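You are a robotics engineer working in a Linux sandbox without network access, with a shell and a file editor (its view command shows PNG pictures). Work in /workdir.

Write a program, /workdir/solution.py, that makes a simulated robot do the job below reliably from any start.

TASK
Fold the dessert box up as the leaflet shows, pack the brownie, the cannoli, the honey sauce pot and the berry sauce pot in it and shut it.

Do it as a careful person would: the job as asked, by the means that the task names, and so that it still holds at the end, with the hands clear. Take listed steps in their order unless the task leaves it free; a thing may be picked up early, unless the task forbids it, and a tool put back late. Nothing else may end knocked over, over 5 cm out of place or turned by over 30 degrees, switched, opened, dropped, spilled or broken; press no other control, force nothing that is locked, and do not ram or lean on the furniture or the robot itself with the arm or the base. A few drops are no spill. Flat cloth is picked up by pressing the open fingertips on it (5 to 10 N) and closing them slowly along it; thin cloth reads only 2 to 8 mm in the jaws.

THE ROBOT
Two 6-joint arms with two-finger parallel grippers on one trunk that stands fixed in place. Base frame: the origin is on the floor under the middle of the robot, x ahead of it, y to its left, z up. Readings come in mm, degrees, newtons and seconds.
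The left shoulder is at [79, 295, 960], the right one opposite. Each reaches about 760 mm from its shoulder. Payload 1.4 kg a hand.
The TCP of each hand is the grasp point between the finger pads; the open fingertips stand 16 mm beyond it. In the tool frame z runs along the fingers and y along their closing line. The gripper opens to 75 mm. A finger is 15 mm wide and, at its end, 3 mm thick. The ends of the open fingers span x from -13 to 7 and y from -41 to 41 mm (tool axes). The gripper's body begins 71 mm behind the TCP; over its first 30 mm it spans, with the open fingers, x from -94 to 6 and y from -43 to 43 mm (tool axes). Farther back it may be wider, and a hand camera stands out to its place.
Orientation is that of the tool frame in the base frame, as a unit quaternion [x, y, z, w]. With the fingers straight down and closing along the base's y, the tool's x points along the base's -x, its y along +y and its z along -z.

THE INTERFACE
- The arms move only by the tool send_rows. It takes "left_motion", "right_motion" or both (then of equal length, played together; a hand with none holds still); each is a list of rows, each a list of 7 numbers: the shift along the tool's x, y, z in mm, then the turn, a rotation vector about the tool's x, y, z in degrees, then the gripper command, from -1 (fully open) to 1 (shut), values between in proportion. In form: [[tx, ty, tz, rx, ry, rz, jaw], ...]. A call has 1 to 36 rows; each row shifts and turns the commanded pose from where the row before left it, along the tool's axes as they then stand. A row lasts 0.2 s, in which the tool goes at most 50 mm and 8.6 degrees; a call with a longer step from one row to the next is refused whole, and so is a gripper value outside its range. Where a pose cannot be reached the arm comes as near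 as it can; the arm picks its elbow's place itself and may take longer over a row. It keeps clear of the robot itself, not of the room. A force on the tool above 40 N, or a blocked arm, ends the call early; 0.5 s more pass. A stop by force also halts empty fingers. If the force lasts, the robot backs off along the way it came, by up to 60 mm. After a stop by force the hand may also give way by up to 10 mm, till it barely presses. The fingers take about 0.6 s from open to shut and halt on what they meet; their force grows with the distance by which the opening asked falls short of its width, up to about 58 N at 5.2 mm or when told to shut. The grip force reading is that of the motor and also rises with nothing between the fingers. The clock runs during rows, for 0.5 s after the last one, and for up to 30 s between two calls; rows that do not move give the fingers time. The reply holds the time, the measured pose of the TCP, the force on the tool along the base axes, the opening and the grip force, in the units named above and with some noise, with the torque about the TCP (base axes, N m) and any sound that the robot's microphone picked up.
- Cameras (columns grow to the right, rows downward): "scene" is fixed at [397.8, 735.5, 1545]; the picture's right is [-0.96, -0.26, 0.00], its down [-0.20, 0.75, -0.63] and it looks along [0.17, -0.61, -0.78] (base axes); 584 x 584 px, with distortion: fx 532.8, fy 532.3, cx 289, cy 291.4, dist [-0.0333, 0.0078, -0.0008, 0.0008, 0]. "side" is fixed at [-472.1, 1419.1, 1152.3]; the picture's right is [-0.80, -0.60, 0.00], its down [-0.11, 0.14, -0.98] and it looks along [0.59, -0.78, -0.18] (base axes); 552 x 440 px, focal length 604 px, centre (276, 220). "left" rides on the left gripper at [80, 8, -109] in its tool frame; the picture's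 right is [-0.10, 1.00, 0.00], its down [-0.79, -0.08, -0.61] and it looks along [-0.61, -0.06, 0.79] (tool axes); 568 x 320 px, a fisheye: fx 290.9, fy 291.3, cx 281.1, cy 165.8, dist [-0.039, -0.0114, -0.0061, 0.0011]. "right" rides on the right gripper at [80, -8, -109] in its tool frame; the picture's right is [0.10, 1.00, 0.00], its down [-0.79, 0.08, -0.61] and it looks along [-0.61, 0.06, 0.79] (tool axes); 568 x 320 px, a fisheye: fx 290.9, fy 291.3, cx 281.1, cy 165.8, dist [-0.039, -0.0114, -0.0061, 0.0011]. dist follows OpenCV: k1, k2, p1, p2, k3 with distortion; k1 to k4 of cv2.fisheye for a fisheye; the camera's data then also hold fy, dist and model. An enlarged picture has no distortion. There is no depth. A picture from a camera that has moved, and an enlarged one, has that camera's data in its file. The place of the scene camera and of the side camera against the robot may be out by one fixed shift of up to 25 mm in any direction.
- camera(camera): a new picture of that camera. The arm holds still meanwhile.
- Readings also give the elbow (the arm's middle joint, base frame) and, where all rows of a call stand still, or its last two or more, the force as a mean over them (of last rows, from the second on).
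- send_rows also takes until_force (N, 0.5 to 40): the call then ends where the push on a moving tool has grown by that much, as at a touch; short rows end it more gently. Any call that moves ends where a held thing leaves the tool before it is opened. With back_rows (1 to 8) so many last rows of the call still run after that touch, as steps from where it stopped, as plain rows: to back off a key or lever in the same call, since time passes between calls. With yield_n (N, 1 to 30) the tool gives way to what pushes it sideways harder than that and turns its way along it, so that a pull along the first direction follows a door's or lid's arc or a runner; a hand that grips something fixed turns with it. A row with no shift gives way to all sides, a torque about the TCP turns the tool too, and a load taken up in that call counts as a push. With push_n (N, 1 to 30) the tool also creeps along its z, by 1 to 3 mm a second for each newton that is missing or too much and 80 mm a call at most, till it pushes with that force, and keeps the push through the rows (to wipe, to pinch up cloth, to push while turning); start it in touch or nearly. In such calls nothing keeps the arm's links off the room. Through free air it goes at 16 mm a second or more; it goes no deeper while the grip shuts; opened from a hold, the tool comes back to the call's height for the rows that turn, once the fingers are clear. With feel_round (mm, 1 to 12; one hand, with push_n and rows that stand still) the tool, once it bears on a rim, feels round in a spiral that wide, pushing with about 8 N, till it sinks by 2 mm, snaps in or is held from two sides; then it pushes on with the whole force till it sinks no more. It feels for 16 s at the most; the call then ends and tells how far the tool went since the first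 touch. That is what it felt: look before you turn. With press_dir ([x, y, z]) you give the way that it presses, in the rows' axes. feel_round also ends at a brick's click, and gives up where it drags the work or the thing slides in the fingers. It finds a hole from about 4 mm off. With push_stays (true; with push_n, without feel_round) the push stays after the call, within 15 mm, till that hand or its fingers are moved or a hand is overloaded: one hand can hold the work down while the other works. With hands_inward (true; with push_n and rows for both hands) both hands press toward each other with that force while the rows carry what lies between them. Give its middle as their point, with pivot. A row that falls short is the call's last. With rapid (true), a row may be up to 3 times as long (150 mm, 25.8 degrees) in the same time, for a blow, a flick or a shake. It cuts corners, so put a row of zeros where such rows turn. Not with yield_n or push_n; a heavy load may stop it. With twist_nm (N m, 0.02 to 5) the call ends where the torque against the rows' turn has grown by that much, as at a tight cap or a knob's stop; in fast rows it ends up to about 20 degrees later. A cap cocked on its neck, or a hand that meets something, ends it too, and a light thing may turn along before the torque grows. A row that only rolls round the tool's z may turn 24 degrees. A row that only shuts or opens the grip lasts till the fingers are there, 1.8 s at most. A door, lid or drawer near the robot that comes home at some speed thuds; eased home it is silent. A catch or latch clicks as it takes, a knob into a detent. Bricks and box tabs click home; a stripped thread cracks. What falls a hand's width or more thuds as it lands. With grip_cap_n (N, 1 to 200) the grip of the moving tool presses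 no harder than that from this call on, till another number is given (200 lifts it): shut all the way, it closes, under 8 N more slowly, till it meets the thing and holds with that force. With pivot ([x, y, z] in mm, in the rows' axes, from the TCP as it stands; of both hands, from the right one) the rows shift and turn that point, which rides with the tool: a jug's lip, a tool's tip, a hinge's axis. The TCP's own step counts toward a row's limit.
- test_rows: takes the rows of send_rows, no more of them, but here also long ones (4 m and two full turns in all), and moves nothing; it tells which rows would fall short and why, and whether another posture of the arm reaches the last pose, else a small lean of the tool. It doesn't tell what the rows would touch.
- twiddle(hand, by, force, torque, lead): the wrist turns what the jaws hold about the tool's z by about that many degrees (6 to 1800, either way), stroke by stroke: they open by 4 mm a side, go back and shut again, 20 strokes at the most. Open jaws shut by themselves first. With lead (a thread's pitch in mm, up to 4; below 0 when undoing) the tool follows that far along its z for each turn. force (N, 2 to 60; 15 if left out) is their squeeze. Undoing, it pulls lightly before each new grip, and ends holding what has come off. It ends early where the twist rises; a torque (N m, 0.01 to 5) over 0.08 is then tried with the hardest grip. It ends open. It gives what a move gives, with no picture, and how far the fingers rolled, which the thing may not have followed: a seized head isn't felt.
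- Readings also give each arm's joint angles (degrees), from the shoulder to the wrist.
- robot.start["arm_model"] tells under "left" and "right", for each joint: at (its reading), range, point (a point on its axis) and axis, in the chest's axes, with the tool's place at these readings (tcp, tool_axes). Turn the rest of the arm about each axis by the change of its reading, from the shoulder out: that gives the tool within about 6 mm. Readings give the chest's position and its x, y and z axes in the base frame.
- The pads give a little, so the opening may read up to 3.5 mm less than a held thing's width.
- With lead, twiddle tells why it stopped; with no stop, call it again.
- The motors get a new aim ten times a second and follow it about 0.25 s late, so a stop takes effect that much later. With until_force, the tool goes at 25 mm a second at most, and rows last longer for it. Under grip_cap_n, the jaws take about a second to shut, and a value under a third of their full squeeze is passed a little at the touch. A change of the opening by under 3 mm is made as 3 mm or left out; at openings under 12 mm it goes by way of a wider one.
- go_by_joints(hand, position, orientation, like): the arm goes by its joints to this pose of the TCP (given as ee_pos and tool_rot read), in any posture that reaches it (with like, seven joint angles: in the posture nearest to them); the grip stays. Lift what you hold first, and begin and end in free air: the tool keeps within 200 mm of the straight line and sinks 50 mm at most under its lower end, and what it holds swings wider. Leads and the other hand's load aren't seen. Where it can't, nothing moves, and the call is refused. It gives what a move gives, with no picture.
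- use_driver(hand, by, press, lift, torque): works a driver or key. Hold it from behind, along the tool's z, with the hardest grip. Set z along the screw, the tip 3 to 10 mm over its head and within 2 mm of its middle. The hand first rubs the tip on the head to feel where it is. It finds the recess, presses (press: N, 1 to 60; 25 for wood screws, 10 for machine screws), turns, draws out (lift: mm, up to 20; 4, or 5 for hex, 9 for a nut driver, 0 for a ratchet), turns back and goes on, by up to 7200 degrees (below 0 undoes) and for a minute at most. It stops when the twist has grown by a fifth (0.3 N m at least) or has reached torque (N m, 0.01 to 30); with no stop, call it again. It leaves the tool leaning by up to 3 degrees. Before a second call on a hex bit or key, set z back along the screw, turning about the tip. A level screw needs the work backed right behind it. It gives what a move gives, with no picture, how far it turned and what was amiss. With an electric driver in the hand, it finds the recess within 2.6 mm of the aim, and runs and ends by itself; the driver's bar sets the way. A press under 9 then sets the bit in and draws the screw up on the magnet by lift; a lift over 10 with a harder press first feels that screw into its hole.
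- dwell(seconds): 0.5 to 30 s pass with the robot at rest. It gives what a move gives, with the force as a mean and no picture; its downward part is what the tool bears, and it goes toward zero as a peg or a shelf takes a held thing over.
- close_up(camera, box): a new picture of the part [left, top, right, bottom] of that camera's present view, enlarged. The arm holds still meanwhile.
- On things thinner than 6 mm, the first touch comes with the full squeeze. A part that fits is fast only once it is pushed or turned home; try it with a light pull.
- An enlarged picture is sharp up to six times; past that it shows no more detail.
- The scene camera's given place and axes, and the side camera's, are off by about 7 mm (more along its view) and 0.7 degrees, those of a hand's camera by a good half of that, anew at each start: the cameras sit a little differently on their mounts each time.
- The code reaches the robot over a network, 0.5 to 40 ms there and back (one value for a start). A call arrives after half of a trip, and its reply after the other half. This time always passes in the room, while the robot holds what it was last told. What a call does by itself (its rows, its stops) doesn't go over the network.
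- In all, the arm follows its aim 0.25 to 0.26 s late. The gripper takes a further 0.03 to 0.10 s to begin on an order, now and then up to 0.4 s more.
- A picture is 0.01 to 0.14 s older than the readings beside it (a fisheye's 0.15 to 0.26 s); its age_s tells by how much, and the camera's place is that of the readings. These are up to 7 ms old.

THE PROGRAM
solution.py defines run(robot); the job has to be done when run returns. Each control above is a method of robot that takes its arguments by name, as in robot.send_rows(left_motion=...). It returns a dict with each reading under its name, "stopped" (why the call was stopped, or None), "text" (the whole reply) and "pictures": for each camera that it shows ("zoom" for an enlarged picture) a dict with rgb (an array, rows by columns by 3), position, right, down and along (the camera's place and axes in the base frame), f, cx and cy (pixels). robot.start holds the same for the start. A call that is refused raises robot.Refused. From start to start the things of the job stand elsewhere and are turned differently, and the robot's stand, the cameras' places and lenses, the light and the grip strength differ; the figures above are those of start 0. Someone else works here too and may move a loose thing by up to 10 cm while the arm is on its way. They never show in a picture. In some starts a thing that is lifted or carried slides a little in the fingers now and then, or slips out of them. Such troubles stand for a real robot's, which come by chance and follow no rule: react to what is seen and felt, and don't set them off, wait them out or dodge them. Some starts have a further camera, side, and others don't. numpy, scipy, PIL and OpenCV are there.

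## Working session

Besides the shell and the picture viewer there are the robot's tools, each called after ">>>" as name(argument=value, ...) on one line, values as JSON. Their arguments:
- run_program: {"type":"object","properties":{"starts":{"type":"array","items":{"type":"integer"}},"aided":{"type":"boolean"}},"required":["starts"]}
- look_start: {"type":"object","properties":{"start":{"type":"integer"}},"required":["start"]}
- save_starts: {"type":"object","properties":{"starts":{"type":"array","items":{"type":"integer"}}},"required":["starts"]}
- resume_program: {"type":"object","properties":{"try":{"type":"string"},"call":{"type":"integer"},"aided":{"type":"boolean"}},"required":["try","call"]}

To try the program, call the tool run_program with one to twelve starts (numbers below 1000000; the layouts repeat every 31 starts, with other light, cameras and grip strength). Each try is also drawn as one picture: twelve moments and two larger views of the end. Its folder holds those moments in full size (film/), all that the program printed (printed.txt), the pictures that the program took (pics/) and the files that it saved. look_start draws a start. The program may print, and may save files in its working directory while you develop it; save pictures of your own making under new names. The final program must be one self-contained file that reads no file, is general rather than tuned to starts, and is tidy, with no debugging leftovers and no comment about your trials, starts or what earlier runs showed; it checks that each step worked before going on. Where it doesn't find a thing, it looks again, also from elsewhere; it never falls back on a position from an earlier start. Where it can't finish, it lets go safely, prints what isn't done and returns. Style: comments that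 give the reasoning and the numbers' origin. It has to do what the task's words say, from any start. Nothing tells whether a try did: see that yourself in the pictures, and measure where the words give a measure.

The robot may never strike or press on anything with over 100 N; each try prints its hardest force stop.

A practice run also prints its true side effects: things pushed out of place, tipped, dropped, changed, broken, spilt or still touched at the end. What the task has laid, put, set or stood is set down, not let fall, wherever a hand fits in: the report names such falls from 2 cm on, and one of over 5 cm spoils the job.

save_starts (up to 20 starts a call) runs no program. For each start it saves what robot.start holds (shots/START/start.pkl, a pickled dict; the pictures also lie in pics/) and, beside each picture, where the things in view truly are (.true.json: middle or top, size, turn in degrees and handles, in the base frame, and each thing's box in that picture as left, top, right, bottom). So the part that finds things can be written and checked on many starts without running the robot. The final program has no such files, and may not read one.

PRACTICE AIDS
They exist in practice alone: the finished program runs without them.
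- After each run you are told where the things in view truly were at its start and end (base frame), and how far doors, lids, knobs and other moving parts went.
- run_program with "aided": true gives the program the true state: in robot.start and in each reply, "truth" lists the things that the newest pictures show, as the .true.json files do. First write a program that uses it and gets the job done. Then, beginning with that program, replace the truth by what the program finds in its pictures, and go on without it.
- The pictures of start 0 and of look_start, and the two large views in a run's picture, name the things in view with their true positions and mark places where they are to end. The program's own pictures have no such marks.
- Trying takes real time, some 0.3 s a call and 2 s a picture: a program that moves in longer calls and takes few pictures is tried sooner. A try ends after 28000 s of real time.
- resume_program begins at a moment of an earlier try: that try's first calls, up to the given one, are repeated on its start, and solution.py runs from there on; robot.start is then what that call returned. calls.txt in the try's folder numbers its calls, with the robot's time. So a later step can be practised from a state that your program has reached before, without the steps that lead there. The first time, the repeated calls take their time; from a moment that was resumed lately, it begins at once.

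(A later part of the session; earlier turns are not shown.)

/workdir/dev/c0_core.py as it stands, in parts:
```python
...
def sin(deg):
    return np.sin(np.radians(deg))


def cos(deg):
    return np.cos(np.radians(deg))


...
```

```bash
cd /workdir; cat dev/c0_core.py
```

```text
import re
from itertools import product

import cv2
import numpy as np
from scipy.ndimage import map_coordinates
from scipy.optimize import least_squares
from scipy.sparse.csgraph import dijkstra
from scipy.spatial.distance import cdist

X, Y, Z = np.eye(3)
TABLE = 740.0      # height of the table top; the hands are calibrated against what lies on it
CARD = 2.8         # thickness of the board


class Failed(Exception):
    """A step could not be brought to its end."""


# ---------------------------------------------------------------- geometry

def unit(v):
    v = np.asarray(v, float)
    return v / np.linalg.norm(v)


def cross(a, b):
    a, b = np.asarray(a, float), np.asarray(b, float)
    return a[..., [1, 2, 0]] * b[..., [2, 0, 1]] - a[..., [2, 0, 1]] * b[..., [1, 2, 0]]


def turn(w):
    """Rotation matrix of a rotation vector in degrees."""
    return cv2.Rodrigues(np.radians(np.asarray(w, float)))[0]


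def rot(axis, deg):
    return turn(unit(axis) * deg)


def rotvec(R):
    """Rotation vector in degrees of a rotation matrix."""
    v = np.array([R[2, 1] - R[1, 2], R[0, 2] - R[2, 0], R[1, 0] - R[0, 1]]) / 2
    s, c = np.sqrt(v @ v), (np.trace(R) - 1) / 2
    if s < 1e-6:
        return np.degrees(v if c > 0 else cv2.Rodrigues(R)[0].ravel())
    return np.degrees(v * np.arctan2(s, c) / s)


def from_quat(q):
    x, y, z, w = unit(q)
    return np.array([[1 - 2 * (y * y + z * z), 2 * (x * y - z * w), 2 * (x * z + y * w)],
                     [2 * (x * y + z * w), 1 - 2 * (x * x + z * z), 2 * (y * z - x * w)],
                     [2 * (x * z - y * w), 2 * (y * z + x * w), 1 - 2 * (x * x + y * y)]])


def axes(z, x):
    """Tool orientation with the fingers along z and their straight edge towards x."""
    z, x = unit(z), np.asarray(x, float)
    x = unit(x - z * (x @ z))
    return np.column_stack([x, cross(z, x), z])


def sin(deg):
    return np.sin(np.radians(deg))


def cos(deg):
    return np.cos(np.radians(deg))


def azimuth(v):
    return np.degrees(np.arctan2(v[1], v[0]))


DOWN = axes(-Z, -X)


# ---------------------------------------------------------------- arms

JOINTS = [0, 1, 3, 4, 5, 6]     # the readings list seven joints, of which the third is fixed
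TIP = 16.0                      # the fingertips stand this far beyond the TCP
# A joint rests short of its aim by friction / stiffness (degrees); the aim leads it by as much.
SLACK = np.array([0.3, 1.6, 0.95, 1.2, 0.95, 1.0])
# Stiffness of the joints (N m / rad), from how far they give under a known push.
STIFF = np.array([80, 80, 80, 10, 10, 10.0])
MOST_LEAD = 15  # degrees; from about 20 on the robot takes the arm for blocked
FLEX = 0.1      # the links give by this share more, which the motors' readings do not show
# Unknown errors of an arm and their likely size: six joint zeros (degrees), shift (mm) and turn
# of the whole arm against the table, shift and turn of the camera on its mount.
ERRORS = np.array([2, 2, 2, 3, 3, 3, 15, 15, 10, .7, .7, 2, 3, 3, 3, .4, .4, .4])


class Arm:
    """Kinematics of one arm. Poses are those of the point midway between the fingertips."""

    def __init__(self, name, start):
        self.name = name
        model = start['arm_model'][name]
        chest, origin = np.array(start['chest axes']).T, np.array(start['chest position'])
        self.at = np.array(model['at'])[JOINTS]
        self.limits = np.array(model['range'])[JOINTS]
        self.points = np.array(model['point'])[JOINTS] @ chest.T + origin
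        self.axes = np.array([unit(chest @ a) for a in np.array(model['axis'])[JOINTS]])
        tool = chest @ np.array(model['tool_axes']).T
        self.R0 = axes(tool[:, 2], tool[:, 0])
        self.p0 = chest @ model['tcp'] + origin + TIP * self.R0[:, 2]
        self.errors = np.zeros(len(ERRORS))
        self.read(start)
        camera, (p, R) = View(start['pictures'][name]), self.reading
        self.mount = R.T @ (camera.p - p), R.T @ camera.R
        self.aim = self.reading         # the commanded pose, which the rows shift and turn
        self.goal = self.q.copy()       # where the joints are meant to be
        self.way = np.zeros(6)          # the way each joint last went
        self.trim = np.zeros(6)         # what the readings have shown to be missing in the aim
        self.force = np.zeros(6)
        self.gap = self.width
        self.lost = False               # whether the robot has changed the commanded pose

    def read(self, reply):
        R = from_quat(reply[self.name + '_tool_rot'])
        self.reading = np.array(reply[self.name + '_ee_pos']) + TIP * R[:, 2], R
        self.q = np.array(reply[self.name + '_joint angles'], float)[JOINTS]
        self.width = reply[self.name + '_grip_width']
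        self.felt = np.array(reply[self.name + '_force'])

    def chain(self, q):
        """Pose as the robot reckons it, with each joint's place and axis."""
        R, t = np.eye(3), np.zeros(3)
        P, A = np.zeros((6, 3)), np.zeros((6, 3))
        for i in range(6):
            P[i], A[i] = R @ self.points[i] + t, R @ self.axes[i]
            R = R @ turn(self.axes[i] * (q[i] - self.at[i]))
            t = P[i] - R @ self.points[i]
        return R @ self.p0 + t, R @ self.R0, P, A

    def true(self, q, errors=None):
        """The same with the calibrated errors put in."""
        e = self.errors if errors is None else errors
        p, R, P, A = self.chain(q + e[:6])
        W, middle = turn(e[9:12]), np.array([400, 100, TABLE])
        shift = middle + e[6:9] - W @ middle
        return W @ p + shift, W @ R, P @ W.T + shift, A @ W.T

    def pose(self):
        return self.true(self.q - FLEX * self.lead(self.q, self.force))[:2]

    def missing(self):
        """The further force that would bring the fingertips from where they are to their goal."""
        p, _, P, A = self.true(self.goal)
        J = cross(A, p - P).T
        return np.linalg.solve(J / (1000 * STIFF) @ J.T + 0.3 * np.eye(3), p - self.pose()[0])

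    def solve(self, p, R, q, errors=None):
        """Joint readings that put the fingertips at (p, R), or None if out of range."""
        q = np.array(q, float)
        for _ in range(25):
            p0, R0, P, A = self.true(q, errors)
            miss = np.r_[p - p0, 200 * np.radians(rotvec(R @ R0.T))]
            if np.abs(miss).max() < 0.05:
                return q
            J = np.vstack([cross(A, p0 - P).T, 200 * A.T])
            step = np.degrees(np.linalg.solve(J.T @ J + 25 * np.eye(6), J.T @ miss))
            q = np.clip(q + step * min(1, 25 / np.abs(step).max()), *self.limits.T)
        return None

    def room(self, q):
        """Degrees left to the nearest joint limit; the stretched elbow counts as one."""
        return min((q - self.limits[:, 0]).min(), (self.limits[:, 1] - q).min(), q[2] - 22)

    def lead(self, q, force):
        """How far the aim must lie beyond the joints for the fingertips to exert this force (N) and
        moment (N mm)."""
        p, _, P, A = self.true(q)
        return np.degrees((cross(A, p - P) @ force[:3] + A @ force[3:]) / 1000 / STIFF)

    def trace(self, path, speed):
        """Joint goals, one for each row, through the poses (p, R[, gap[, force]]) of a path."""
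        q, gap, force = self.goal, self.gap, self.force
        p, R = self.true(q)[:2]
        steps = []
        for pose in path:
            p1, R1 = np.asarray(pose[0], float), pose[1]
            gap1 = gap if len(pose) < 3 or pose[2] is None else pose[2]
            force1 = np.r_[pose[3] if len(pose) > 3 else [], np.zeros(6)][:6]
            w = rotvec(R1 @ R.T)
            n = int(np.ceil(max(np.linalg.norm(p1 - p) / (0.2 * speed), np.linalg.norm(w) / min(7, speed / 12),
                                np.linalg.norm((force1 - force)[:3]) / 5, 1e-6)))
            for t in np.arange(1, n + 1) / n:
                q = self.solve(p + t * (p1 - p), turn(t * w) @ R, q)
                if q is None:
                    raise Failed('the %s arm does not reach %s' % (self.name, np.round(p1)))
                steps.append((q, gap1, force + t * (force1 - force)))
            p, R, gap, force = p1, R1, gap1, force1
        return steps

    def rows(self, steps):
        """Rows that lead the joints to these goals against their friction."""
        rows = []
        for q, gap, force in steps:
            change = q - self.goal
            way = np.where(np.abs(change) > 0.08, np.sign(change), self.way)
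            self.trim[way != self.way] = 0
            self.goal, self.way, self.gap, self.force = q, way, gap, force
            lead = (1 + FLEX) * self.lead(q, force)
            aim = q + way * SLACK + self.trim + lead * min(1, MOST_LEAD / (np.linalg.norm(lead) + 1e-6))
            p1, R1 = self.chain(np.clip(aim, self.limits[:, 0] + 2, self.limits[:, 1] - 2))[:2]
            p, R = self.aim
            shift, w = (p1 - TIP * R1[:, 2]) - (p - TIP * R[:, 2]), rotvec(R.T @ R1)
            n = int(np.ceil(max(np.linalg.norm(shift) / 49, np.linalg.norm(w) / 8.5, 1e-6)))
            for i in range(n):
                rows.append([float(v) for v in (*(R @ turn(w * i / n)).T @ shift / n, *w / n,
                                                np.clip(1 - gap / 37.5, -1, 1))])
            self.aim = p1, R1
        return rows


class Rig:
    """The robot: moves the arms along paths and takes pictures."""

    def __init__(self, robot):
        self.robot = robot
        self.left, self.right = Arm('left', robot.start), Arm('right', robot.start)
        self.arms = (self.left, self.right)
        self.reply = robot.start
        self.clicks = 0
        self.sliding = True     # whether card may leave the jaws without that ending a move

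    def other(self, arm):
        return self.right if arm is self.left else self.left

    def send(self, steps, **options):
        """Play steps (joint goals, gap, force) for the arms given. False if the robot stopped them."""
        count = max(map(len, steps.values()))
        steps = {arm: s + s[-1:] * (count - len(s)) for arm, s in steps.items()}
        done = 0
        while done < count:
            rows, index = {arm: [] for arm in steps}, []
            while done + len(set(index)) < count and len(index) < 32:
                i = done + len(set(index))
                new = {arm: arm.rows([s[i]]) for arm, s in steps.items()}
                most = max(map(len, new.values()))
                for arm, r in new.items():
                    rows[arm] += r + [[0.0] * 6 + r[-1][6:]] * (most - len(r))
                index += [i] * most
            before = {arm: arm.reading for arm in self.arms}
            self.reply = self.robot.send_rows(**{a.name + '_motion': r for a, r in rows.items()}, **options)
            text, stopped = self.reply['text'], self.reply['stopped']
            self.clicks += text.count('click')
            note(self)
            for arm in self.arms:
                arm.read(self.reply)
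            done = index[-1] + 1
            short = [arm for arm in rows if arm.name + ' hand out of reach' in text]
            if not stopped and not short:
                continue
            meant = {arm: (arm.goal, arm.gap, arm.force) for arm in self.arms}
            for arm in self.arms if stopped else short:     # the measured pose has become the commanded one
                arm.aim, arm.goal, arm.lost = arm.reading if arm in rows else before[arm], arm.q.copy(), True
                arm.way, arm.trim, arm.force = np.zeros(6), np.zeros(6), np.zeros(6)
            row = re.search(r'row (\d+).*left the tool', stopped or '')
            if not (row and self.sliding):
                return False
            done = min(index[min(int(row[1]), len(index)) - 1] + 1, count - 1)
            steps = {**{arm: [m] * count for arm, m in meant.items() if m[2].any()}, **steps}
        return True

    def regain(self, arm):
        """Command the pose that the hand has, so that the commanded pose is known again."""
        reply, name = self.reply, arm.name
        try:
            self.reply = self.robot.go_by_joints(hand=name, position=reply[name + '_ee_pos'],
                                                 orientation=reply[name + '_tool_rot'],
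                                                 like=reply[name + '_joint angles'])
        except self.robot.Refused:
            return
        arm.aim, arm.goal, arm.way, arm.lost = arm.reading, arm.q.copy(), np.zeros(6), False
        arm.read(self.reply)

    def move(self, paths, speed=200, wait=0, **options):
        """Play a path for each of the arms given; wait adds rows at rest."""
        steps = {arm: arm.trace(path, speed) for arm, path in paths.items()}
        return self.send({arm: s + s[-1:] * wait for arm, s in steps.items()}, **options)

    def push(self, arm, paths, speed=100, most=26):
        """Play paths against a spring: each makes up for the force that the last one lacked."""
        extra = np.zeros(6)
        for path in paths:
            path = [(p, R, gap, force + extra) for p, R, gap, force in path]
            path = [(p, R, gap, force * min(1, most / (np.linalg.norm(force[:3]) + 1e-6))) for p, R, gap, force in path]
            if not self.move({arm: path}, speed):
                return False
            extra[:3] += 0.7 * arm.missing()
            trace(arm, extra)
        return True

    def swing(self, arm, goals, gap=None, wait=0):
        """Go through these joint readings in straight lines in joint space."""
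        line = [arm.goal]
        for q in goals:
            n = 1
            while True:     # as few rows as keep each within the robot's limits
                leg = [line[-1] + (q - line[-1]) * t for t in np.arange(n + 1) / n]
                poses = [arm.chain(v)[:2] for v in leg]
                worst = max(max(np.linalg.norm(b[0] - a[0]) / 45, np.linalg.norm(rotvec(b[1] @ a[1].T)) / 8)
                            for a, b in zip(poses, poses[1:]))
                if worst <= 1:
                    break
                n = max(n + 1, int(n * worst))
            line += leg[1:]
        gap = arm.gap if gap is None else gap
        return self.send({arm: [(v, gap, np.zeros(6)) for v in line[1:] + line[-1:] * wait]})

    def settle(self, arms, within=1.5, rounds=3):
        """Work the joints that rest off their goal closer to it. Only for hands in free air."""
        for _ in range(rounds):
            off = [a for a in arms if np.linalg.norm(a.true(a.goal)[0] - a.pose()[0]) > within]
            if not off:
                return
            for arm in off:
                miss = arm.goal - arm.q
                way = np.where(np.abs(miss) > 0.15, np.sign(miss), arm.way)
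                arm.trim = np.clip(np.where(way == arm.way, arm.trim + 0.8 * miss, 0), -1.5, 1.5)
                arm.way = way
            self.send({a: [(a.goal, a.gap, a.force)] for a in off})

    def look(self, arm):
        """A picture from this hand's camera, with what is needed to place it."""
        return hand_view(arm, self.robot.camera(camera=arm.name)['pictures'][arm.name])


# ---------------------------------------------------------------- cameras

class View:
    """A picture with the place of its camera; the columns of R are right, down and along."""

    def __init__(self, picture):
        self.rgb = picture['rgb']
        self.p = np.array(picture['position'], float)
        self.R = np.column_stack([picture[k] for k in ('right', 'down', 'along')]).astype(float)
        self.f = np.array([picture['f'], picture.get('fy', picture['f'])])
        self.centre = np.array([picture['cx'], picture['cy']])
        self.dist = picture.get('dist')
        self.fisheye = picture.get('model') == 'fisheye'
        self.smooth = cv2.GaussianBlur(self.rgb.astype(np.float32), (0, 0), 0.7)

    def project(self, points, place=None):
        p, R = place or (self.p, self.R)
        x, y, z = np.moveaxis((points - p) @ R, -1, 0)
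        k = self.dist
        if self.fisheye:
            r = np.hypot(x, y) + 1e-9
            t = np.arctan2(r, z)
            t2 = np.minimum(t, 1.3) ** 2
            s = t * (1 + t2 * (k[0] + t2 * (k[1] + t2 * (k[2] + t2 * k[3])))) / r
            a, b = x * s, y * s
        else:
            z = np.maximum(z, 1e-3)
            a, b = x / z, y / z
            if k is not None:
                r2 = np.minimum(a * a + b * b, 1.5)
                g = 1 + r2 * (k[0] + r2 * (k[1] + r2 * k[4]))
                a, b = (a * g + 2 * k[2] * a * b + k[3] * (r2 + 2 * a * a),
                        b * g + k[2] * (r2 + 2 * b * b) + 2 * k[3] * a * b)
        return np.stack([a, b], -1) * self.f + self.centre

    def inside(self, pixels, margin=3):
        size = np.array(self.rgb.shape[1::-1])
        return ((pixels > margin) & (pixels < size - 1 - margin)).all(-1)

    def colours(self, pixels):
        return np.stack([map_coordinates(self.smooth[..., k], [pixels[..., 1], pixels[..., 0]], order=1)
                         for k in range(3)], -1)


def hand_view(arm, picture):
    view = View(picture)
    R = view.R @ arm.mount[1].T      # the camera's given place tells where the hand was read to be
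    view.arm, view.q = arm, arm.solve(view.p - R @ arm.mount[0], R, arm.q, np.zeros(len(ERRORS)))
    if view.q is None:
        view.q = arm.q.copy()
    view.p, view.R = camera_place(view, arm.errors)
    return view


def camera_place(view, errors):
    p, R = view.arm.true(view.q, errors)[:2]
    return p + R @ (view.arm.mount[0] + errors[12:15]), R @ turn(errors[15:18]) @ view.arm.mount[1]


# ---------------------------------------------------------------- clearance

def hand_balls(gap, side):
    """Balls (x, y, z, radius) that fill the hand, from the fingertips, in tool axes."""
    balls = []
    for s in (-1, 1):
        y = gap / 2
        balls += [(x, s * (y + dy), z, r) for x, dy, z, r in (
            (4, 2, -2, 2.5), (-3, 2, -2, 2.5), (3, 3, -14, 4), (-14, 3, -14, 4), (1, 5, -30, 6), (-13, 5, -30, 6),
            (-27, 5, -30, 6), (-1, 9, -47, 8), (-21, 9, -47, 8), (-41, 9, -47, 8),
            (-5, 14, -67, 12), (-31, 14, -67, 12), (-57, 14, -69, 12), (-84, 14, -74, 10))]
        balls += [(x, s * 30, -93, 15) for x in (-8, -44, -80)]
    balls += [(-8, 0, -93, 15), (-88, 0, -103, 20), (-44, 0, -120, 31), (-44, 0, -155, 31),
              (10, 4 * side, -148, 7), (35, 5 * side, -146, 7), (60, 6 * side, -143, 7), (90, 8 * side, -138, 21)]
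    return np.array(balls, float)


def arm_balls(arm, q, gap):
    """Centres and radii of balls that fill the hand, the wrist and the forearm."""
    p, R, P, A = arm.true(q)
    hand = hand_balls(gap, np.sign(arm.points[0, 1]))
    wrist = P[4] + A[4] * ((P[5] - P[4]) @ A[4])     # where the last two axes meet
    link = [(wrist, 33), (wrist + 0.9 * (P[4] - wrist), 33), (P[3] + 12 * A[3], 35), (P[3] - 12 * A[3], 35)]
    link += [(P[3] + t * (P[2] - P[3]), 32) for t in (0.25, 0.5, 0.75)] + [(P[2], 50)]
    return (np.vstack([hand[:, :3] @ R.T + p, [c for c, _ in link]]), np.r_[hand[:, 3], [r for _, r in link]])


def between(a, b):
    """Least distance between two sets of balls."""
    return (np.linalg.norm(a[0][:, None] - b[0], axis=2) - a[1][:, None] - b[1]).min()
```

```bash
cd /workdir; cat dev/c2_box.py dev/c3_plan.py dev/dbg.py dev/x_tools.py
```

```text
# ---------------------------------------------------------------- the box as it is folded

SIDES = {'left': 1, 'right': -1}


def mirrored(half):
    return half + [(x, -y) for x, y in half[::-1]]


# Each panel: its parent, a point of its crease, the way it lies from there, its outline when flat.
PANELS = {'floor': (None, None, None, mirrored([(-64, 103), (64, 103)])),
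          'front': ('floor', (-64, 0), -X, mirrored([(-129.5, 100), (-64, 100)])),
          'back': ('floor', (64, 0), X, mirrored([(64, 100), (128, 100)])),
          'lid': ('back', (128, 0), X, mirrored([(128, 92.5), (254, 92.5)])),
          'flap': ('lid', (254, 0), X, mirrored([(254, 88), (292, 88), (314.8, 65.3)]))}
for name, s in SIDES.items():
    ear = [(68, 100), (70.3, 160.8), (112.4, 160.8), (126.5, 135.6), (127.7, 100)]
    for key, parent, crease, outline in (
            ('front ear', 'front', 100, [(-x, y) for x, y in ear]), ('back ear', 'back', 100, ear),
            ('outer', 'floor', 103, [(-66, 103), (-66, 168), (66, 168), (66, 103)]),
            ('top', name + ' outer', 168, [(-62, 168), (-62, 175), (62, 175), (62, 168)]),
            ('inner', name + ' top', 175, [(-61.4, 175), (-59.4, 239.4), (59.4, 239.4), (61.4, 175)]),
            ('wing', 'lid', 92, [(133, 92), (139.6, 111.9), (151.5, 125.7), (185.1, 148), (226.7, 148), (249, 92)])):
        PANELS[name + ' ' + key] = parent, (0, s * crease), s * Y, [(x, s * y) for x, y in outline]


class Box(Place):
    """The box: its place and the angle of each crease (0 flat, 90 folded)."""

    def __init__(self, x, y, yaw, angles=None):
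        super().__init__(x, y, yaw)
        self.angles = dict(angles or dict.fromkeys(PANELS, 0.0))

    def folded(self, angles):
        return Box(*self.xya, {**self.angles, **angles})

    def frame(self, name):
        """Turn and shift that take a point of the flat blank to its place on this panel."""
        parent, crease, outward, _ = PANELS[name]
        if parent is None:
            return self.R, self.p
        R, t = self.frame(parent)
        crease, fold = np.array([*crease, CARD / 2]), rot(cross(outward, Z), self.angles[name])
        return R @ fold, t + R @ (crease - fold @ crease)

    def on(self, name, point):
        R, t = self.frame(name)
        return np.asarray(point, float) @ R.T + t

    def pose(self, point, R, gap, finger=None, force=(0, 0, 0), jaw=None):
        """A step of a path, from the box frame: the point is that of the fingertip that lies
        towards `finger` (else the middle), which presses with `force`."""
        point, force = np.asarray(point, float), np.asarray(force, float)
        offset = np.zeros(3) if finger is None else R[:, 1] * np.sign(R[:, 1] @ finger) * gap / 2
        return (self(point - offset), self.R @ R, gap if jaw is None else jaw,
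                np.r_[self.R @ force, self.R @ cross(offset, force)])

    def tip(self, arm, finger=None):
        """Where that fingertip is read to be, in the box frame."""
        p, R = arm.pose()
        side = 0 if finger is None else np.sign(R[:, 1] @ self.R @ finger)
        return self.local(p + side * R[:, 1] * arm.width / 2)

    def distance(self, points, names):
        """Distance of each point from the nearest of these panels."""
        best = np.full(len(points), np.inf)
        for name in names:
            R, t = self.frame(name)
            flat, a = (points - t) @ R, np.array(PANELS[name][3], float)
            edge, to = np.roll(a, -1, 0) - a, flat[:, None, :2] - a
            along = np.clip((to * edge).sum(2) / (edge * edge).sum(1), 0, 1)
            beside = np.linalg.norm(to - along[..., None] * edge, axis=2).min(1)
            side = edge[:, 0] * to[..., 1] - edge[:, 1] * to[..., 0]
            beside[(side >= 0).all(1) | (side <= 0).all(1)] = 0
            best = np.minimum(best, np.hypot(beside, flat[:, 2] - CARD / 2) - CARD / 2)
        return best


# ---------------------------------------------------------------- planning

ARM_GAP = 22     # the robot's own check between the arms is this much wider than my balls at worst


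class Sweep:
    """All the balls of an arm along its way, given as (joint readings, gap, ...) steps."""

    def __init__(self, arm, steps):
        balls = [arm_balls(arm, step[0], step[1]) for step in steps]
        self.centres, self.radii = np.vstack([b[0] for b in balls]), np.concatenate([b[1] for b in balls])
        self.room = min(arm.room(step[0]) for step in steps)

    def to_arm(self, other):
        return (cdist(self.centres, other.centres) - self.radii[:, None] - other.radii).min() - ARM_GAP

    def to_box(self, boxes, panels=PANELS, thicker=0):
        """Clearance from these panels; balls up to radius `thicker` (the fingers' ends) may touch."""
        use = self.radii > thicker
        return min((box.distance(self.centres[use], panels) - self.radii[use]).min() for box in boxes)

    def to_room(self, above=0):
        """Clearance of the hand's body from the table, and of all from the robot's shelf."""
        x, _, z = self.centres.T
        shelf = np.hypot(np.maximum(x - 160, 0), np.maximum(np.abs(z - 832) - 33, 0)) - 12
        table = np.where((self.radii > 9) | (above > 0), z - TABLE - above, np.inf)
        return (np.minimum(shelf, table) - self.radii).min()


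def resting(arm):
    return Sweep(arm, [(arm.goal, arm.gap)])


def reach(arm, p, R):
    """Joint readings for a pose, or None."""
    away = p - arm.points[0]
    for roll in (50, -50):
        seed = np.array([0, 30, 85, 60, 90, roll], float)
        seed[0] = arm.at[0] + np.sign(arm.axes[0, 2]) * (azimuth(away) - azimuth(arm.points[3] - arm.points[0]))
        q = arm.solve(p, R, seed)
        if q is not None:
            return q


def follow(arm, path):
    """Steps (joint readings, gap) at the poses of a path, or None where one is out of reach."""
    steps = []
    for p, R, gap, *_ in path:
        q = arm.solve(p, R, steps[-1][0]) if steps else reach(arm, p, R)
        if q is None:
            return None
        steps.append((q, max(gap, 0)))
    return steps


def travel(rig, arm, pose, box, gap=None):
    """Bring a hand through free air to a pose, round the box and the other arm."""
    gap = (pose[2] if len(pose) > 2 else arm.gap) if gap is None else gap
    q, idle = reach(arm, *pose[:2]), rig.other(arm)
    if q is None:
        raise Failed('the %s arm does not reach %s' % (arm.name, np.round(pose[0])))
    if not idle.force.any() and Sweep(arm, [(q, gap)]).to_arm(resting(idle)) < 10:
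        park(rig, idle, box)
    other = resting(idle)
    if arm.lost:
        rig.regain(arm)

    def clearance(line):
        sweep = Sweep(arm, [(v, g) for v in line for g in {arm.gap, gap}])
        return min(sweep.to_arm(other) + 15, sweep.to_box([box]), sweep.to_room(20) + 10)
    nodes = [arm.goal, q, reach(arm, *parked(arm))]
    for end in nodes[:2]:
        p, R = arm.true(end)[:2]
        home = unit((arm.points[0] - p) * [1, 1, 0])
        side = Y * np.sign(arm.points[0, 1])
        for shift in (-70 * R[:, 2], 70 * Z, 150 * Z, 100 * Z + 90 * home, 190 * Z + 90 * home, 100 * Z + 130 * side):
            nodes.append(arm.solve(p + shift, R, end))
    nodes = [n for n in nodes if n is not None]
    slack = [min(25, clearance([n])) for n in nodes]
    length = cdist(*[np.array(nodes) * [8, 7, 5, 3, 3, 2]] * 2)     # roughly mm at the hand
    cost, checked = length + 30, set()
    while True:     # shortest route; its legs are looked at only when they are wanted
        before = dijkstra(cost, indices=1, return_predecessors=True)[1]
        route = [0]
        while route[-1] != 1:
            route.append(before[route[-1]])
        legs = [leg for leg in zip(route, route[1:]) if leg not in checked]
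        if not legs:
            break
        for i, j in legs:
            t = np.linspace(0, 1, int(length[i, j] / 25) + 3)[1:-1]
            wanted = np.interp(t, [0, 0.3, 0.7, 1], [slack[i] if i < 2 else 25, 22, 22, slack[j] if j < 2 else 25])
            line = nodes[i] + t[:, None] * (nodes[j] - nodes[i])
            short = max(min(w, 22) - 3 - clearance([v]) for w, v in zip(wanted, line))
            cost[i, j] = cost[j, i] = length[i, j] + 30 + 100 * max(short, 0)
            checked |= {(i, j), (j, i)}
    rig.swing(arm, [nodes[i] for i in route[1:]], gap)


def park(rig, arm, box):
    if np.linalg.norm(arm.true(arm.goal)[0] - parked(arm)[0]) > 5:
        travel(rig, arm, parked(arm), box)


def leaning(towards, tilt, roll):
    """Tool orientation whose fingers point down and by `tilt` to this azimuth; unrolled, the
    camera is on the side that the fingers point away from."""
    return rot(Z, towards) @ rot(Y, -tilt) @ rot(Z, roll) @ DOWN


def plan_hold(arm, box, points, work, boxes):
    """The best way to press on the floor, at one of these points, clear of the other arm's work."""
    best = -np.inf, None, None
    for rank, point in enumerate(points):
        point = np.array([*point, CARD])
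        heading = azimuth(box(point) - arm.points[0]) - box.xya[2]
        for tilt, aside, roll in product((15, 28, 40), (0, -35, 35), (0, -45, 45, -90, 90)):
            R = leaning(heading + aside, tilt, roll)
            q = reach(arm, *box.pose(point, R, 0)[:2])
            if q is None:
                continue
            sweep = Sweep(arm, [(q, 0)])
            price = 1.5 * rank + tilt / 20 + abs(aside) / 35
            score = min(25, 2 * (sweep.room - 6), sweep.to_room())
            if score - price > best[0]:
                score = min(score, sweep.to_arm(work))
            if score - price > best[0]:
                score = min(score, sweep.to_box(boxes, list(PANELS)[1:], 4) + 10)
            if score - price > best[0] and arm.solve(box(point + [0, 0, 50]), box.R @ R, q) is not None:
                best = score - price, point, R
    return best


def hold(rig, arm, box, point, R, force=20):
    """Press the floor on the table with the shut fingers."""
    travel(rig, arm, box.pose(point + 45 * Z, R, 0), box)
    rig.move({arm: [box.pose(point + 14 * Z, R, 0)]}, 120)
    point = point - 0.8 * (box.tip(arm) - point) * [1, 1, 0]     # make up for what the soft joints missed
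    press = force * unit(0.4 * R[:, 2] - 0.6 * Z)     # partly along the fingers, as the wrist is weak across them
    rig.move({arm: [box.pose(point, R, 0), box.pose(point, R, 0, None, press)]}, 70)


def lift_off(rig, arm, height=45):
    p, R = arm.true(arm.goal)[:2]
    rig.move({arm: [(p, R), (p + height * Z, R)]}, 200)


import pickle, os, time, glob
np.set_printoptions(precision=1, suppress=True, linewidth=200)
SH={'front wall':'F','back wall':'B','right front ear':'rfe','left front ear':'lfe','right back ear':'rbe','left back ear':'lbe','right outer wall':'rO','left outer wall':'lO','right wall top':'rT','left wall top':'lT','right inner wall':'rI','left inner wall':'lI','lid':'lid','tuck flap':'tuck','right lid wing':'rw','left lid wing':'lw'}
LONG={'F':'front','B':'back','lid':'lid','tuck':'flap'}
for n in ('left','right'): LONG.update({n[0]+k:n+' '+v for k,v in dict(fe='front ear',be='back ear',O='outer',T='top',I='inner',w='wing').items()})
def angles(r): return {SH.get(t['name'][12:],t['name']):t['now'] for t in r.get('truth',[]) if 'now' in t}
def truth(r,thr=0.8,only=None):
    b=[t for t in r.get('truth',[]) if t['name']=='dessert box']
    if not b: return ''
    t=b[0]
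    global _LB; cur='box(%d,%d,%d,y%d,t%s) '%(*t['centre'],t['yaw']+90,t['tilt']); out='' if cur==globals().get('_LB') and only else cur; _LB=cur
    return out+' '.join('%s=%.0f'%kv for kv in sorted(angles(r).items()) if abs(kv[1])>thr and (only is None or kv[0] in only))
def montage(ims,name,cols=3,size=440):
    ims=[cv2.resize(i,(size,int(size*i.shape[0]/i.shape[1])),interpolation=cv2.INTER_AREA) for i in ims]
    H=max(i.shape[0] for i in ims); ims=[np.pad(i,((0,H-i.shape[0]),(0,0),(0,0))) for i in ims]
    for k,i in enumerate(ims): cv2.putText(i,str(k),(4,20),0,0.7,(255,255,0),2)
    cols=min(cols,len(ims))
    while len(ims)%cols: ims.append(np.zeros_like(ims[0]))
    cv2.imwrite(name+'.png',np.vstack([np.hstack(ims[i:i+cols]) for i in range(0,len(ims),cols)])[:,:,::-1])
def dzoom(robot,view,cam,pt,half):
    u=view.project(np.array([pt],float))[0]; h=half*view.f[0]/np.linalg.norm(np.array(pt)-view.p); H,W=view.rgb.shape[:2]
    r=robot.close_up(camera=cam,box=[float(max(0,u[0]-h)),float(max(0,u[1]-h)),float(min(W,u[0]+h)),float(min(H,u[1]+h))])
    return r['pictures']['zoom']
def startno():
    import re
    return int(re.findall(r'start(\d+)',os.getcwd())[-1])
class Count:
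    def __init__(s,robot): s.r=robot; s.n=0; s.start=robot.start; s.Refused=robot.Refused
    def __getattr__(s,k):
        f=getattr(s.r,k)
        def g(**kw): s.n+=1; s.last=f(**kw); return s.last
        return g
LAB=None
class Lab:
    """stages with checkpoints; truth stands in for vision"""
    def __init__(s,robot):
        global LAB; LAB=s
        s.robot=robot=Count(robot); s.ims=[]; s.done=None; s.only=None
        t=robot.start.get('time_s',0)
        if t>0.01:
            fs=sorted(glob.glob('/workdir/dev/ck/%d_*.pkl'%startno()),key=os.path.getmtime)
            fs=[f for f in fs if abs(float(f.split('_')[-1][:-4])-t)<0.6]
            ck=pickle.load(open(fs[-1],'rb')); s.start=ck['start']; cur=robot.start; robot.start=s.start; s.g=Rig(robot); s.g.reply=cur
            for a in s.g.arms: a.__dict__.update(ck[a.name]); a.read(cur)
            s.box=Box(*ck['xya'],ck['angles']); s.done=ck['done']; robot.n=ck['n']; s.mem=ck['mem']
        else:
            s.start=robot.start; s.g=Rig(robot); s.box=Box(0,0,0); s.sense(); s.mem={}
            cal='/workdir/dev/cal%d.pkl'%startno()
            s.g.move({a:[parked(a)] for a in s.g.arms},240)
            if os.path.exists(cal):
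                for a in s.g.arms: a.errors=pickle.load(open(cal,'rb'))[a.name]
            else:
                for a in s.g.arms[::-1]: survey(s.g,a,s.box)
                pickle.dump({a.name:a.errors for a in s.g.arms},open(cal,'wb'))
        s.cams={c:View(s.start['pictures'][c]) for c in ('scene','side') if c in s.start['pictures']}
    def sense(s):
        r=s.g.reply; b=[t for t in r['truth'] if t['name']=='dessert box'][0]
        s.box=Box(b['centre'][0],b['centre'][1],b['yaw']+90,{**s.box.angles,**{LONG[k]:v for k,v in angles(r).items()}})
        return s.box
    def mark(s,name):
        os.makedirs('/workdir/dev/ck',exist_ok=True); t=s.g.reply['time_s']
        if 'left_ee_pos' not in s.robot.last: s.g.reply=s.robot.dwell(seconds=0.5); t=s.g.reply['time_s']
        ck=dict(start=s.start,xya=s.box.xya,angles=s.box.angles,done=name,n=s.robot.n,mem=s.mem,**{a.name:{k:v for k,v in a.__dict__.items() if k!='views'} for a in s.g.arms})
        pickle.dump(ck,open('/workdir/dev/ck/%d_%s_%.1f.pkl'%(startno(),name,t),'wb')); print('## %s: call %d t %.1f'%(name,s.robot.n,t),truth(s.g.reply))
    def play(s,*stages):
        names=[f.__name__ for f in stages]
        for f in stages[names.index(s.done)+1 if s.done else 0:]:
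            f(s); s.mark(f.__name__)
    def go(s,arm,path,tag=None,speed=150,finger=None,**kw):
        s.g.move({arm:path},speed,**kw)
        if tag is not None: s.rep(arm,tag,finger)
    def rep(s,arm,tag='',finger=None):
        r=s.g.reply
        print('%.0f'%r['time_s'],tag,arm.name[0],s.box.tip(arm,finger).round(),'F',(arm.felt@s.box.R).round(),'w',arm.width,truth(r,only=s.only))
    def shot(s,p,half=150,cam='side'):
        if cam not in s.cams: cam='scene'
        s.ims.append(dzoom(s.robot,s.cams[cam],cam,s.box(p),half)['rgb']); montage(s.ims,'m')
LOG=[]; STRICT=True
def note(g):
    r=g.reply; LOG.append(dict(r={k:v for k,v in r.items() if k not in('pictures',)},aim={a.name:a.aim for a in g.arms},goal={a.name:a.goal for a in g.arms},force={a.name:a.force for a in g.arms})); pickle.dump(LOG,open('log.pkl','wb'))
    extra=[x for x in r['text'].split('\n') if not x.startswith(('left_','right_','chest','time_s','left joints','right joints','left_mean','right_mean','stops so far'))]
    if extra: print('  !!',r['time_s'],*extra)
    if STRICT and ('out of reach' in r['text'] or (r.get('stopped') and 'left the tool' not in r['stopped'])): raise SystemExit('stop')
def trace(arm,extra):
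    L=LAB; print('%.0f'%L.g.reply['time_s'],'  push',L.box.tip(arm,getattr(L,'finger',None)).round(),'w%.0f'%arm.width,'e',((arm.pose()[0]-arm.true(arm.goal)[0])@L.box.R).round(),'f',(arm.force[:3]@L.box.R).round(),truth(L.g.reply,only=L.only))
def held(L,worker,path,boxes,points,H=20,first=True):
    g=L.g; holder=g.other(worker); steps=follow(worker,path); assert steps,'worker unreachable'
    work=Sweep(worker,steps); t=time.time(); sc,pt,R=plan_hold(holder,L.box,points,work,boxes)
    print('hold',round(sc),pt,(R[:,2]*100).round(),(R[:,0]*100).round(),'work room',round(work.room),round(work.to_room()),'t',round(time.time()-t,1))
    if sc<-15: raise Failed('no hold')
    hold(g,holder,L.box,pt,R,H); L.rep(holder,'hold')
    if first: travel(g,worker,path[0],L.box)
def pick(arm,paths,other=None,boxes=None,panels=None,floor=-30):
    best=-np.inf,None
    for k,(price,path) in enumerate(paths):
        if 20-price<=best[0]: continue
        steps=follow(arm,path)
        if steps:
            sw=Sweep(arm,steps); parts=[2*(sw.room-6),sw.to_room()-5,sw.to_arm(other) if other else 99,sw.to_box(boxes,panels,4)+10 if boxes else 99]; sc=min(20,*parts)-price
            if sc>best[0]: best=sc,k,np.round(parts)
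    print('pick',*best); assert best[1] is not None and best[0]>floor,'unreachable'
    return best[1]
def tool(out,tilt,side=1,aside=0,along=0):
    """fingers point inward (against out) by tilt, closing in that plane"""
    ax=cross(Z,out); return rot(Z,aside)@rot(ax,tilt)@rot(out,along)@axes(-Z,side*ax)
def real(): return 'FAKE' not in globals()
def carry(L,arm,to,y=40):
    g=L.g; b=L.box; lean=b.angles['front']-90
    def path(R,b): 
        pt=np.array([-64,y,1.4])+rot(Y,lean)@[0,0,25]
        return [b.pose(pt-70*R[:,2],R,36),b.pose(pt,R,36)]+[Box(*(b.xya+t*(np.array(to)-b.xya))).pose(pt,R,3,jaw=0) for t in np.linspace(0,1,9)]
    opts=[(abs(a)/10,tool(-X,-lean,s,0,a)) for s in (1,-1) for a in (0,-15,15,-30,30)]
    R=opts[pick(arm,[(c,path(R,b)) for c,R in opts])][1]; P=path(R,b)
    park(g,g.other(arm),b); travel(g,arm,P[0],b); g.move({arm:P[1:2]},120); g.move({arm:P[2:3]},60,grip_cap_n=30,wait=3); L.rep(arm,'pinch')
    L.go(arm,P[3:],'drag',90,wait=1); p=P[-1][0]; R=P[-1][1]
    g.move({arm:[(p-2*R[:,2],R,36),(p-4*R[:,2],R,36),(p-6*R[:,2],R,36),(p-75*R[:,2],R,36)]},150); L.box=Box(*to,b.angles); L.sense()
def grip_pose(b,o,angle,r=30,gap=3,jaw=0,force=(0,0,0),T=None):
    """pinch of the front wall; T=(hinge point, rotation) tips the whole box"""
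    k,along,y=o; W=rot(Y,angle-90); R=W@rot(X,along)@tool(-X,0,k)
    p=np.array([-64,y,1.4])+W@[0,0,30]-(r-30)*R[:,2]
    if T is not None: p,R=T[0]+T[1]@(p-T[0]),T[1]@R
    return b.pose(p,R,gap,None,force,jaw)
def grab(L,h,o):
    g=L.g; b=L.box; F=b.angles['front']
    travel(g,h,grip_pose(b,o,F,95,36,36),b); g.move({h:[grip_pose(b,o,F,30,36,36)]},120); g.move({h:[grip_pose(b,o,F)]},60,grip_cap_n=200,wait=3); L.rep(h,'pinch')
def let_go(L,arm,gap=36,back=70):
    g=L.g; p,R=arm.true(arm.goal)[:2]; z=R[:,2]
    g.move({arm:[(p-z,R,gap),(p-2*z,R,gap),(p-3*z,R,gap),(p-4*z,R,gap),(p-back*z,R,gap)]},150)
```

```bash
cd /workdir; cat > /tmp/k.py <<'E'
import pickle,numpy as np,sys
s=lambda a:np.sin(np.radians(a)); c=lambda a:np.cos(np.radians(a))
for run in sys.argv[1:]:
  for e in pickle.load(open(f'/workdir/runs/{run}/log.pkl','rb')):
    r=e['r']; A={t['name'][12:]:t['now'] for t in r.get('truth',[]) if 'now' in t}
    if not all(k in A for k in ('right inner wall','right outer wall','right wall top')): continue
    O,T,I=A['right outer wall'],A['right wall top'],A['right inner wall']
    if O+T+I<235: continue
    hy,hz=103+65*c(O)+7*c(O+T),1.4+65*s(O)+7*s(O+T); p=O+T+I
    print(run[:3],r['time_s'],'O%.1f T%.1f I%.1f psi%.1f'%(O,T,I,p),'tab y%.1f z%.2f'%(hy+66*c(p),hz+66*s(p)),'w',r['right_grip_width'],'grip',r['right_grasp_force'],'B',A.get('back wall'),'F',A.get('front wall'),A.get('right back ear'),A.get('right front ear'))
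E
python3 /tmp/k.py 045_start21 048_start21 049_start21 050_start21; cat shots/21/pics/*scene.true.json | head -c 3500
```

```text
045 251.8 O87.7 T50.4 I100.2 psi238.3 tab y65.7 z14.87 w 35.8 grip 1.0 B 86.1 F 88.4 89.3 89.4
045 253.1 O89.6 T51.4 I115.7 psi256.7 tab y82.8 z6.57 w 20.4 grip 1.8 B 86.1 F 88.4 89.5 89.6
045 253.8 O89.9 T52.0 I118.5 psi260.4 tab y86.6 z5.64 w 17.2 grip 20.7 B 86.1 F 88.5 89.6 89.6
045 257.4 O90.1 T53.1 I120.3 psi263.5 tab y89.8 z5.02 w 14.2 grip 40.4 B 86.1 F 88.9 89.7 89.7
045 259.0 O88.6 T45.1 I110.6 psi244.3 tab y71.1 z11.97 w 30.4 grip 0.3 B 85.8 F 89.4 89.4 89.5
048 246.6 O90.5 T52.2 I125.0 psi267.7 tab y94.2 z4.69 w 8.8 grip 41.4 B 89.3 F 91.4 90.0 90.1
048 248.2 O88.6 T56.1 I97.4 psi242.1 tab y68.0 z12.10 w 29.8 grip 0.8 B 89.3 F 91.4 89.5 89.5
049 246.0 O88.4 T77.2 I80.5 psi246.1 tab y71.3 z7.77 w 31.4 grip 2.0 B 91.2 F 91.3 89.5 89.5
049 247.8 O89.2 T74.3 I95.2 psi258.7 tab y84.3 z3.66 w 19.9 grip 2.6 B 91.2 F 91.3 89.6 89.6
049 248.8 O89.5 T72.2 I101.2 psi262.9 tab y88.8 z3.10 w 15.5 grip 7.9 B 91.2 F 91.3 89.6 89.6
049 250.6 O90.0 T69.3 I110.8 psi270.1 tab y96.6 z2.87 w 8.6 grip 28.1 B 91.2 F 91.3 89.6 89.6
049 252.3 O90.0 T69.2 I110.9 psi270.1 tab y96.6 z2.89 w 8.5 grip 39.7 B 91.2 F 91.3 89.6 89.6
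049 254.1 O90.0 T69.1 I110.9 psi270.0 tab y96.5 z2.90 w 8.5 grip 39.3 B 91.2 F 91.3 89.6 89.6
049 255.5 O89.8 T69.4 I107.2 psi266.4 tab y92.5 z3.02 w 14.6 grip 0.0 B 91.2 F 91.3 89.6 89.6
049 257.1 O90.0 T69.2 I110.9 psi270.1 tab y96.6 z2.89 w 8.4 grip 55.9 B 91.2 F 91.3 89.6 89.6
049 258.6 O89.3 T69.2 I99.5 psi258.0 tab y83.6 z4.40 w 30.4 grip 0.0 B 91.2 F 91.3 89.6 89.6
050 245.2 O89.1 T73.7 I95.2 psi258.0 tab y83.6 z3.90 w 19.4 grip 1.3 B 91.3 F 91.3 89.6 89.6
050 247.5 O89.5 T72.1 I101.4 psi263.0 tab y88.9 z3.10 w 14.6 grip 8.0 B 91.3 F 91.3 89.6 89.6
050 248.9 O89.5 T71.9 I101.8 psi263.2 tab y89.1 z3.09 w 14.6 grip 7.4 B 91.3 F 91.3 89.6 89.6
050 250.2 O89.8 T69.5 I107.1 psi266.4 tab y92.5 z3.00 w 13.0 grip 10.3 B 91.3 F 91.3 89.6 89.6
050 251.6 O89.8 T69.7 I107.2 psi266.7 tab y92.9 z2.96 w 12.1 grip 9.2 B 91.3 F 91.3 89.6 89.6
050 253.6 O90.0 T69.4 I110.7 psi270.1 tab y96.6 z2.86 w 8.4 grip 53.5 B 91.3 F 91.3 89.6 89.6
050 255.6 O90.0 T69.3 I110.7 psi270.0 tab y96.5 z2.87 w 8.4 grip 53.3 B 91.3 F 91.3 89.6 89.6
050 257.1 O90.0 T69.3 I110.8 psi270.1 tab y96.6 z2.87 w 8.4 grip 53.2 B 91.3 F 91.3 89.6 89.6
050 258.4 O89.4 T69.2 I98.3 psi256.9 tab y82.2 z4.67 w 30.5 grip 0.7 B 91.3 F 91.3 89.6 89.6
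{"time_s": 0.0, "things": [{"name": "dessert box", "centre": [386.0, 152.0, 741.0], "size": [206.0, 128.0, 3.0], "yaw": -87.0, "tilt": 0, "foot_top_z": [740.0, 743.0], "box": [236, 308, 338, 404]}, {"name": "brownie", "centre": [471.0, -182.0, 762.0], "size": [50.0, 46.0, 20.0], "yaw": -103.0, "tilt": 0, "foot_top_z": [752.0, 772.0], "box": [330, 203, 345, 221]}, {"name": "dessert box inside", "top": [390.0, 152.0, 743.0], "size": [162.0, 101.0], "yaw": -87.0}, {"name": "cannoli", "centre": [546.0, -178.0, 763.0], "size": [86.0, 27.0, 22.0], "yaw": -91.0, "tilt": 0, "foot_top_z": [752.0, 774.0]}, {"name": "honey sauce pot", "centre": [399.0, -141.0, 762.0], "size": [44.0, 44.0, 21.0], "yaw": -95.0, "tilt": 0, "foot_top_z": [752.0, 773.0]}, {"name": "berry sauce pot", "centre": [329.0, -190.0, 762.0], "size": [44.0, 44.0, 21.0], "yaw": -95.0, "tilt": 0, "foot_top_z": [752.0, 773.0], "box": [378, 229, 397, 248]}, {"name": "dessert box front wall", "centre": [290.0, 147.0, 741.0], "moves": "turns", "axis": [-0.05, 1.0, 0.0], "pivot": [322.0, 149.0, 741.0], "now": 0.0, "shut_open": [90.0, 0.0], "box": [292, 324, 361, 418]}, {"name": "dessert box right front ear", "centre": [297.0, 19.0, 741.0], "handles": [[302.0, -4.0, 741.0]], "moves": "turns", "axis": [-1.0, -0.05, 0.0], "pivot": [293.0, 48.0, 741.0], "now": -0.0, "shut_open": [90.0, 0.0], "box": [339, 304, 359, 334]}, {"name": "dessert box right outer wall", "centre": [392.0, 16.0, 741.0], "moves": "turns", "axis": [-1.0, -0.05, 0.0], "pivot": [391.0, 49.0, 741.0], "now": 0.0, "shut_open": [90.0, 0.0], "box": [286, 291, 351, 323]}, {"name": "dessert box left front ear", "centre": [284.0, 276.0, 741.0], "handles": [[287.0, 299.0, 741.0]], "moves": "turns", "axis": [1.0, 0.05, 0.0], "pivot": [284.0, 247.0, 741.0], "now": -0.0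, "shut_open": [90.0, 0.0], "box": [281, 403, 320, 439]}, {"name": "dessert box left outer wall", "centre": [379.0, 288.0, 741.0], "moves": "turns", "axis": [1.0, 0.05, 0.0], "pivot": [381.0, 255.0, 741.0], "now": 0.0, "shut_open": [90.0, 0.0], "box": [219, 376, 292, 432]}, {"name": "dessert box right wall top", "centre": [394.0, -20.0, 741.0], "moves": "turns", "axis": [-1.0, -0.05, 0.0], "pivot": [394.0, -16.0, 741.0], "now": 0.0, "shut_open": [90.0, 0.0], "box": [330, 289, 350, 299]}, {"name": "dessert box back wall", "centre": [482.0, 157.0, 741.0], "moves": "turns", "axis": [0.05, -1.0, 0.0], "pivot": [450.0, 155.0, 741.0], "now": -0.0, "shut_open": [90.0, 0.0], "box": [210, 287, 279, 375]}, {"name": "dessert box left wall top", "centre": [378.0, 324.0, 741.0], "moves": "turns", "axis": [1.0, 0.05, 0.0], "pivot": [378.0, 320.0, 741.0], "now": 0.0, "shut_open": [90.0, 0.0], "box": [220, 403, 274, 434]}, {"name": "dessert box right inner wall", "centre": [396.0, -55.0, 741.0], "handles": [[397.0, -79.0, 741.0]], "moves": "turns", "axis": [-1.0, -0.05, 0.0], "pivot": [394.0, -23.0, 741.0], "now": 0.0, "shut_open": [90.0, 0.0], "box": [344, 286, 352, 297]}, {"name": "dessert box right back ear", "centre": [487.0, 28.0, 741.0], "handles": [[484.0, 5.0, 741.0]], "moves": "turns", "axis": [-1.0, -0.05, 0.0], "pivot": [488.0, 57.0, 741.0], "now": 0.0, "shut_open": [90.0, 0.0], "box": [259, 274, 288, 296]}]}
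```

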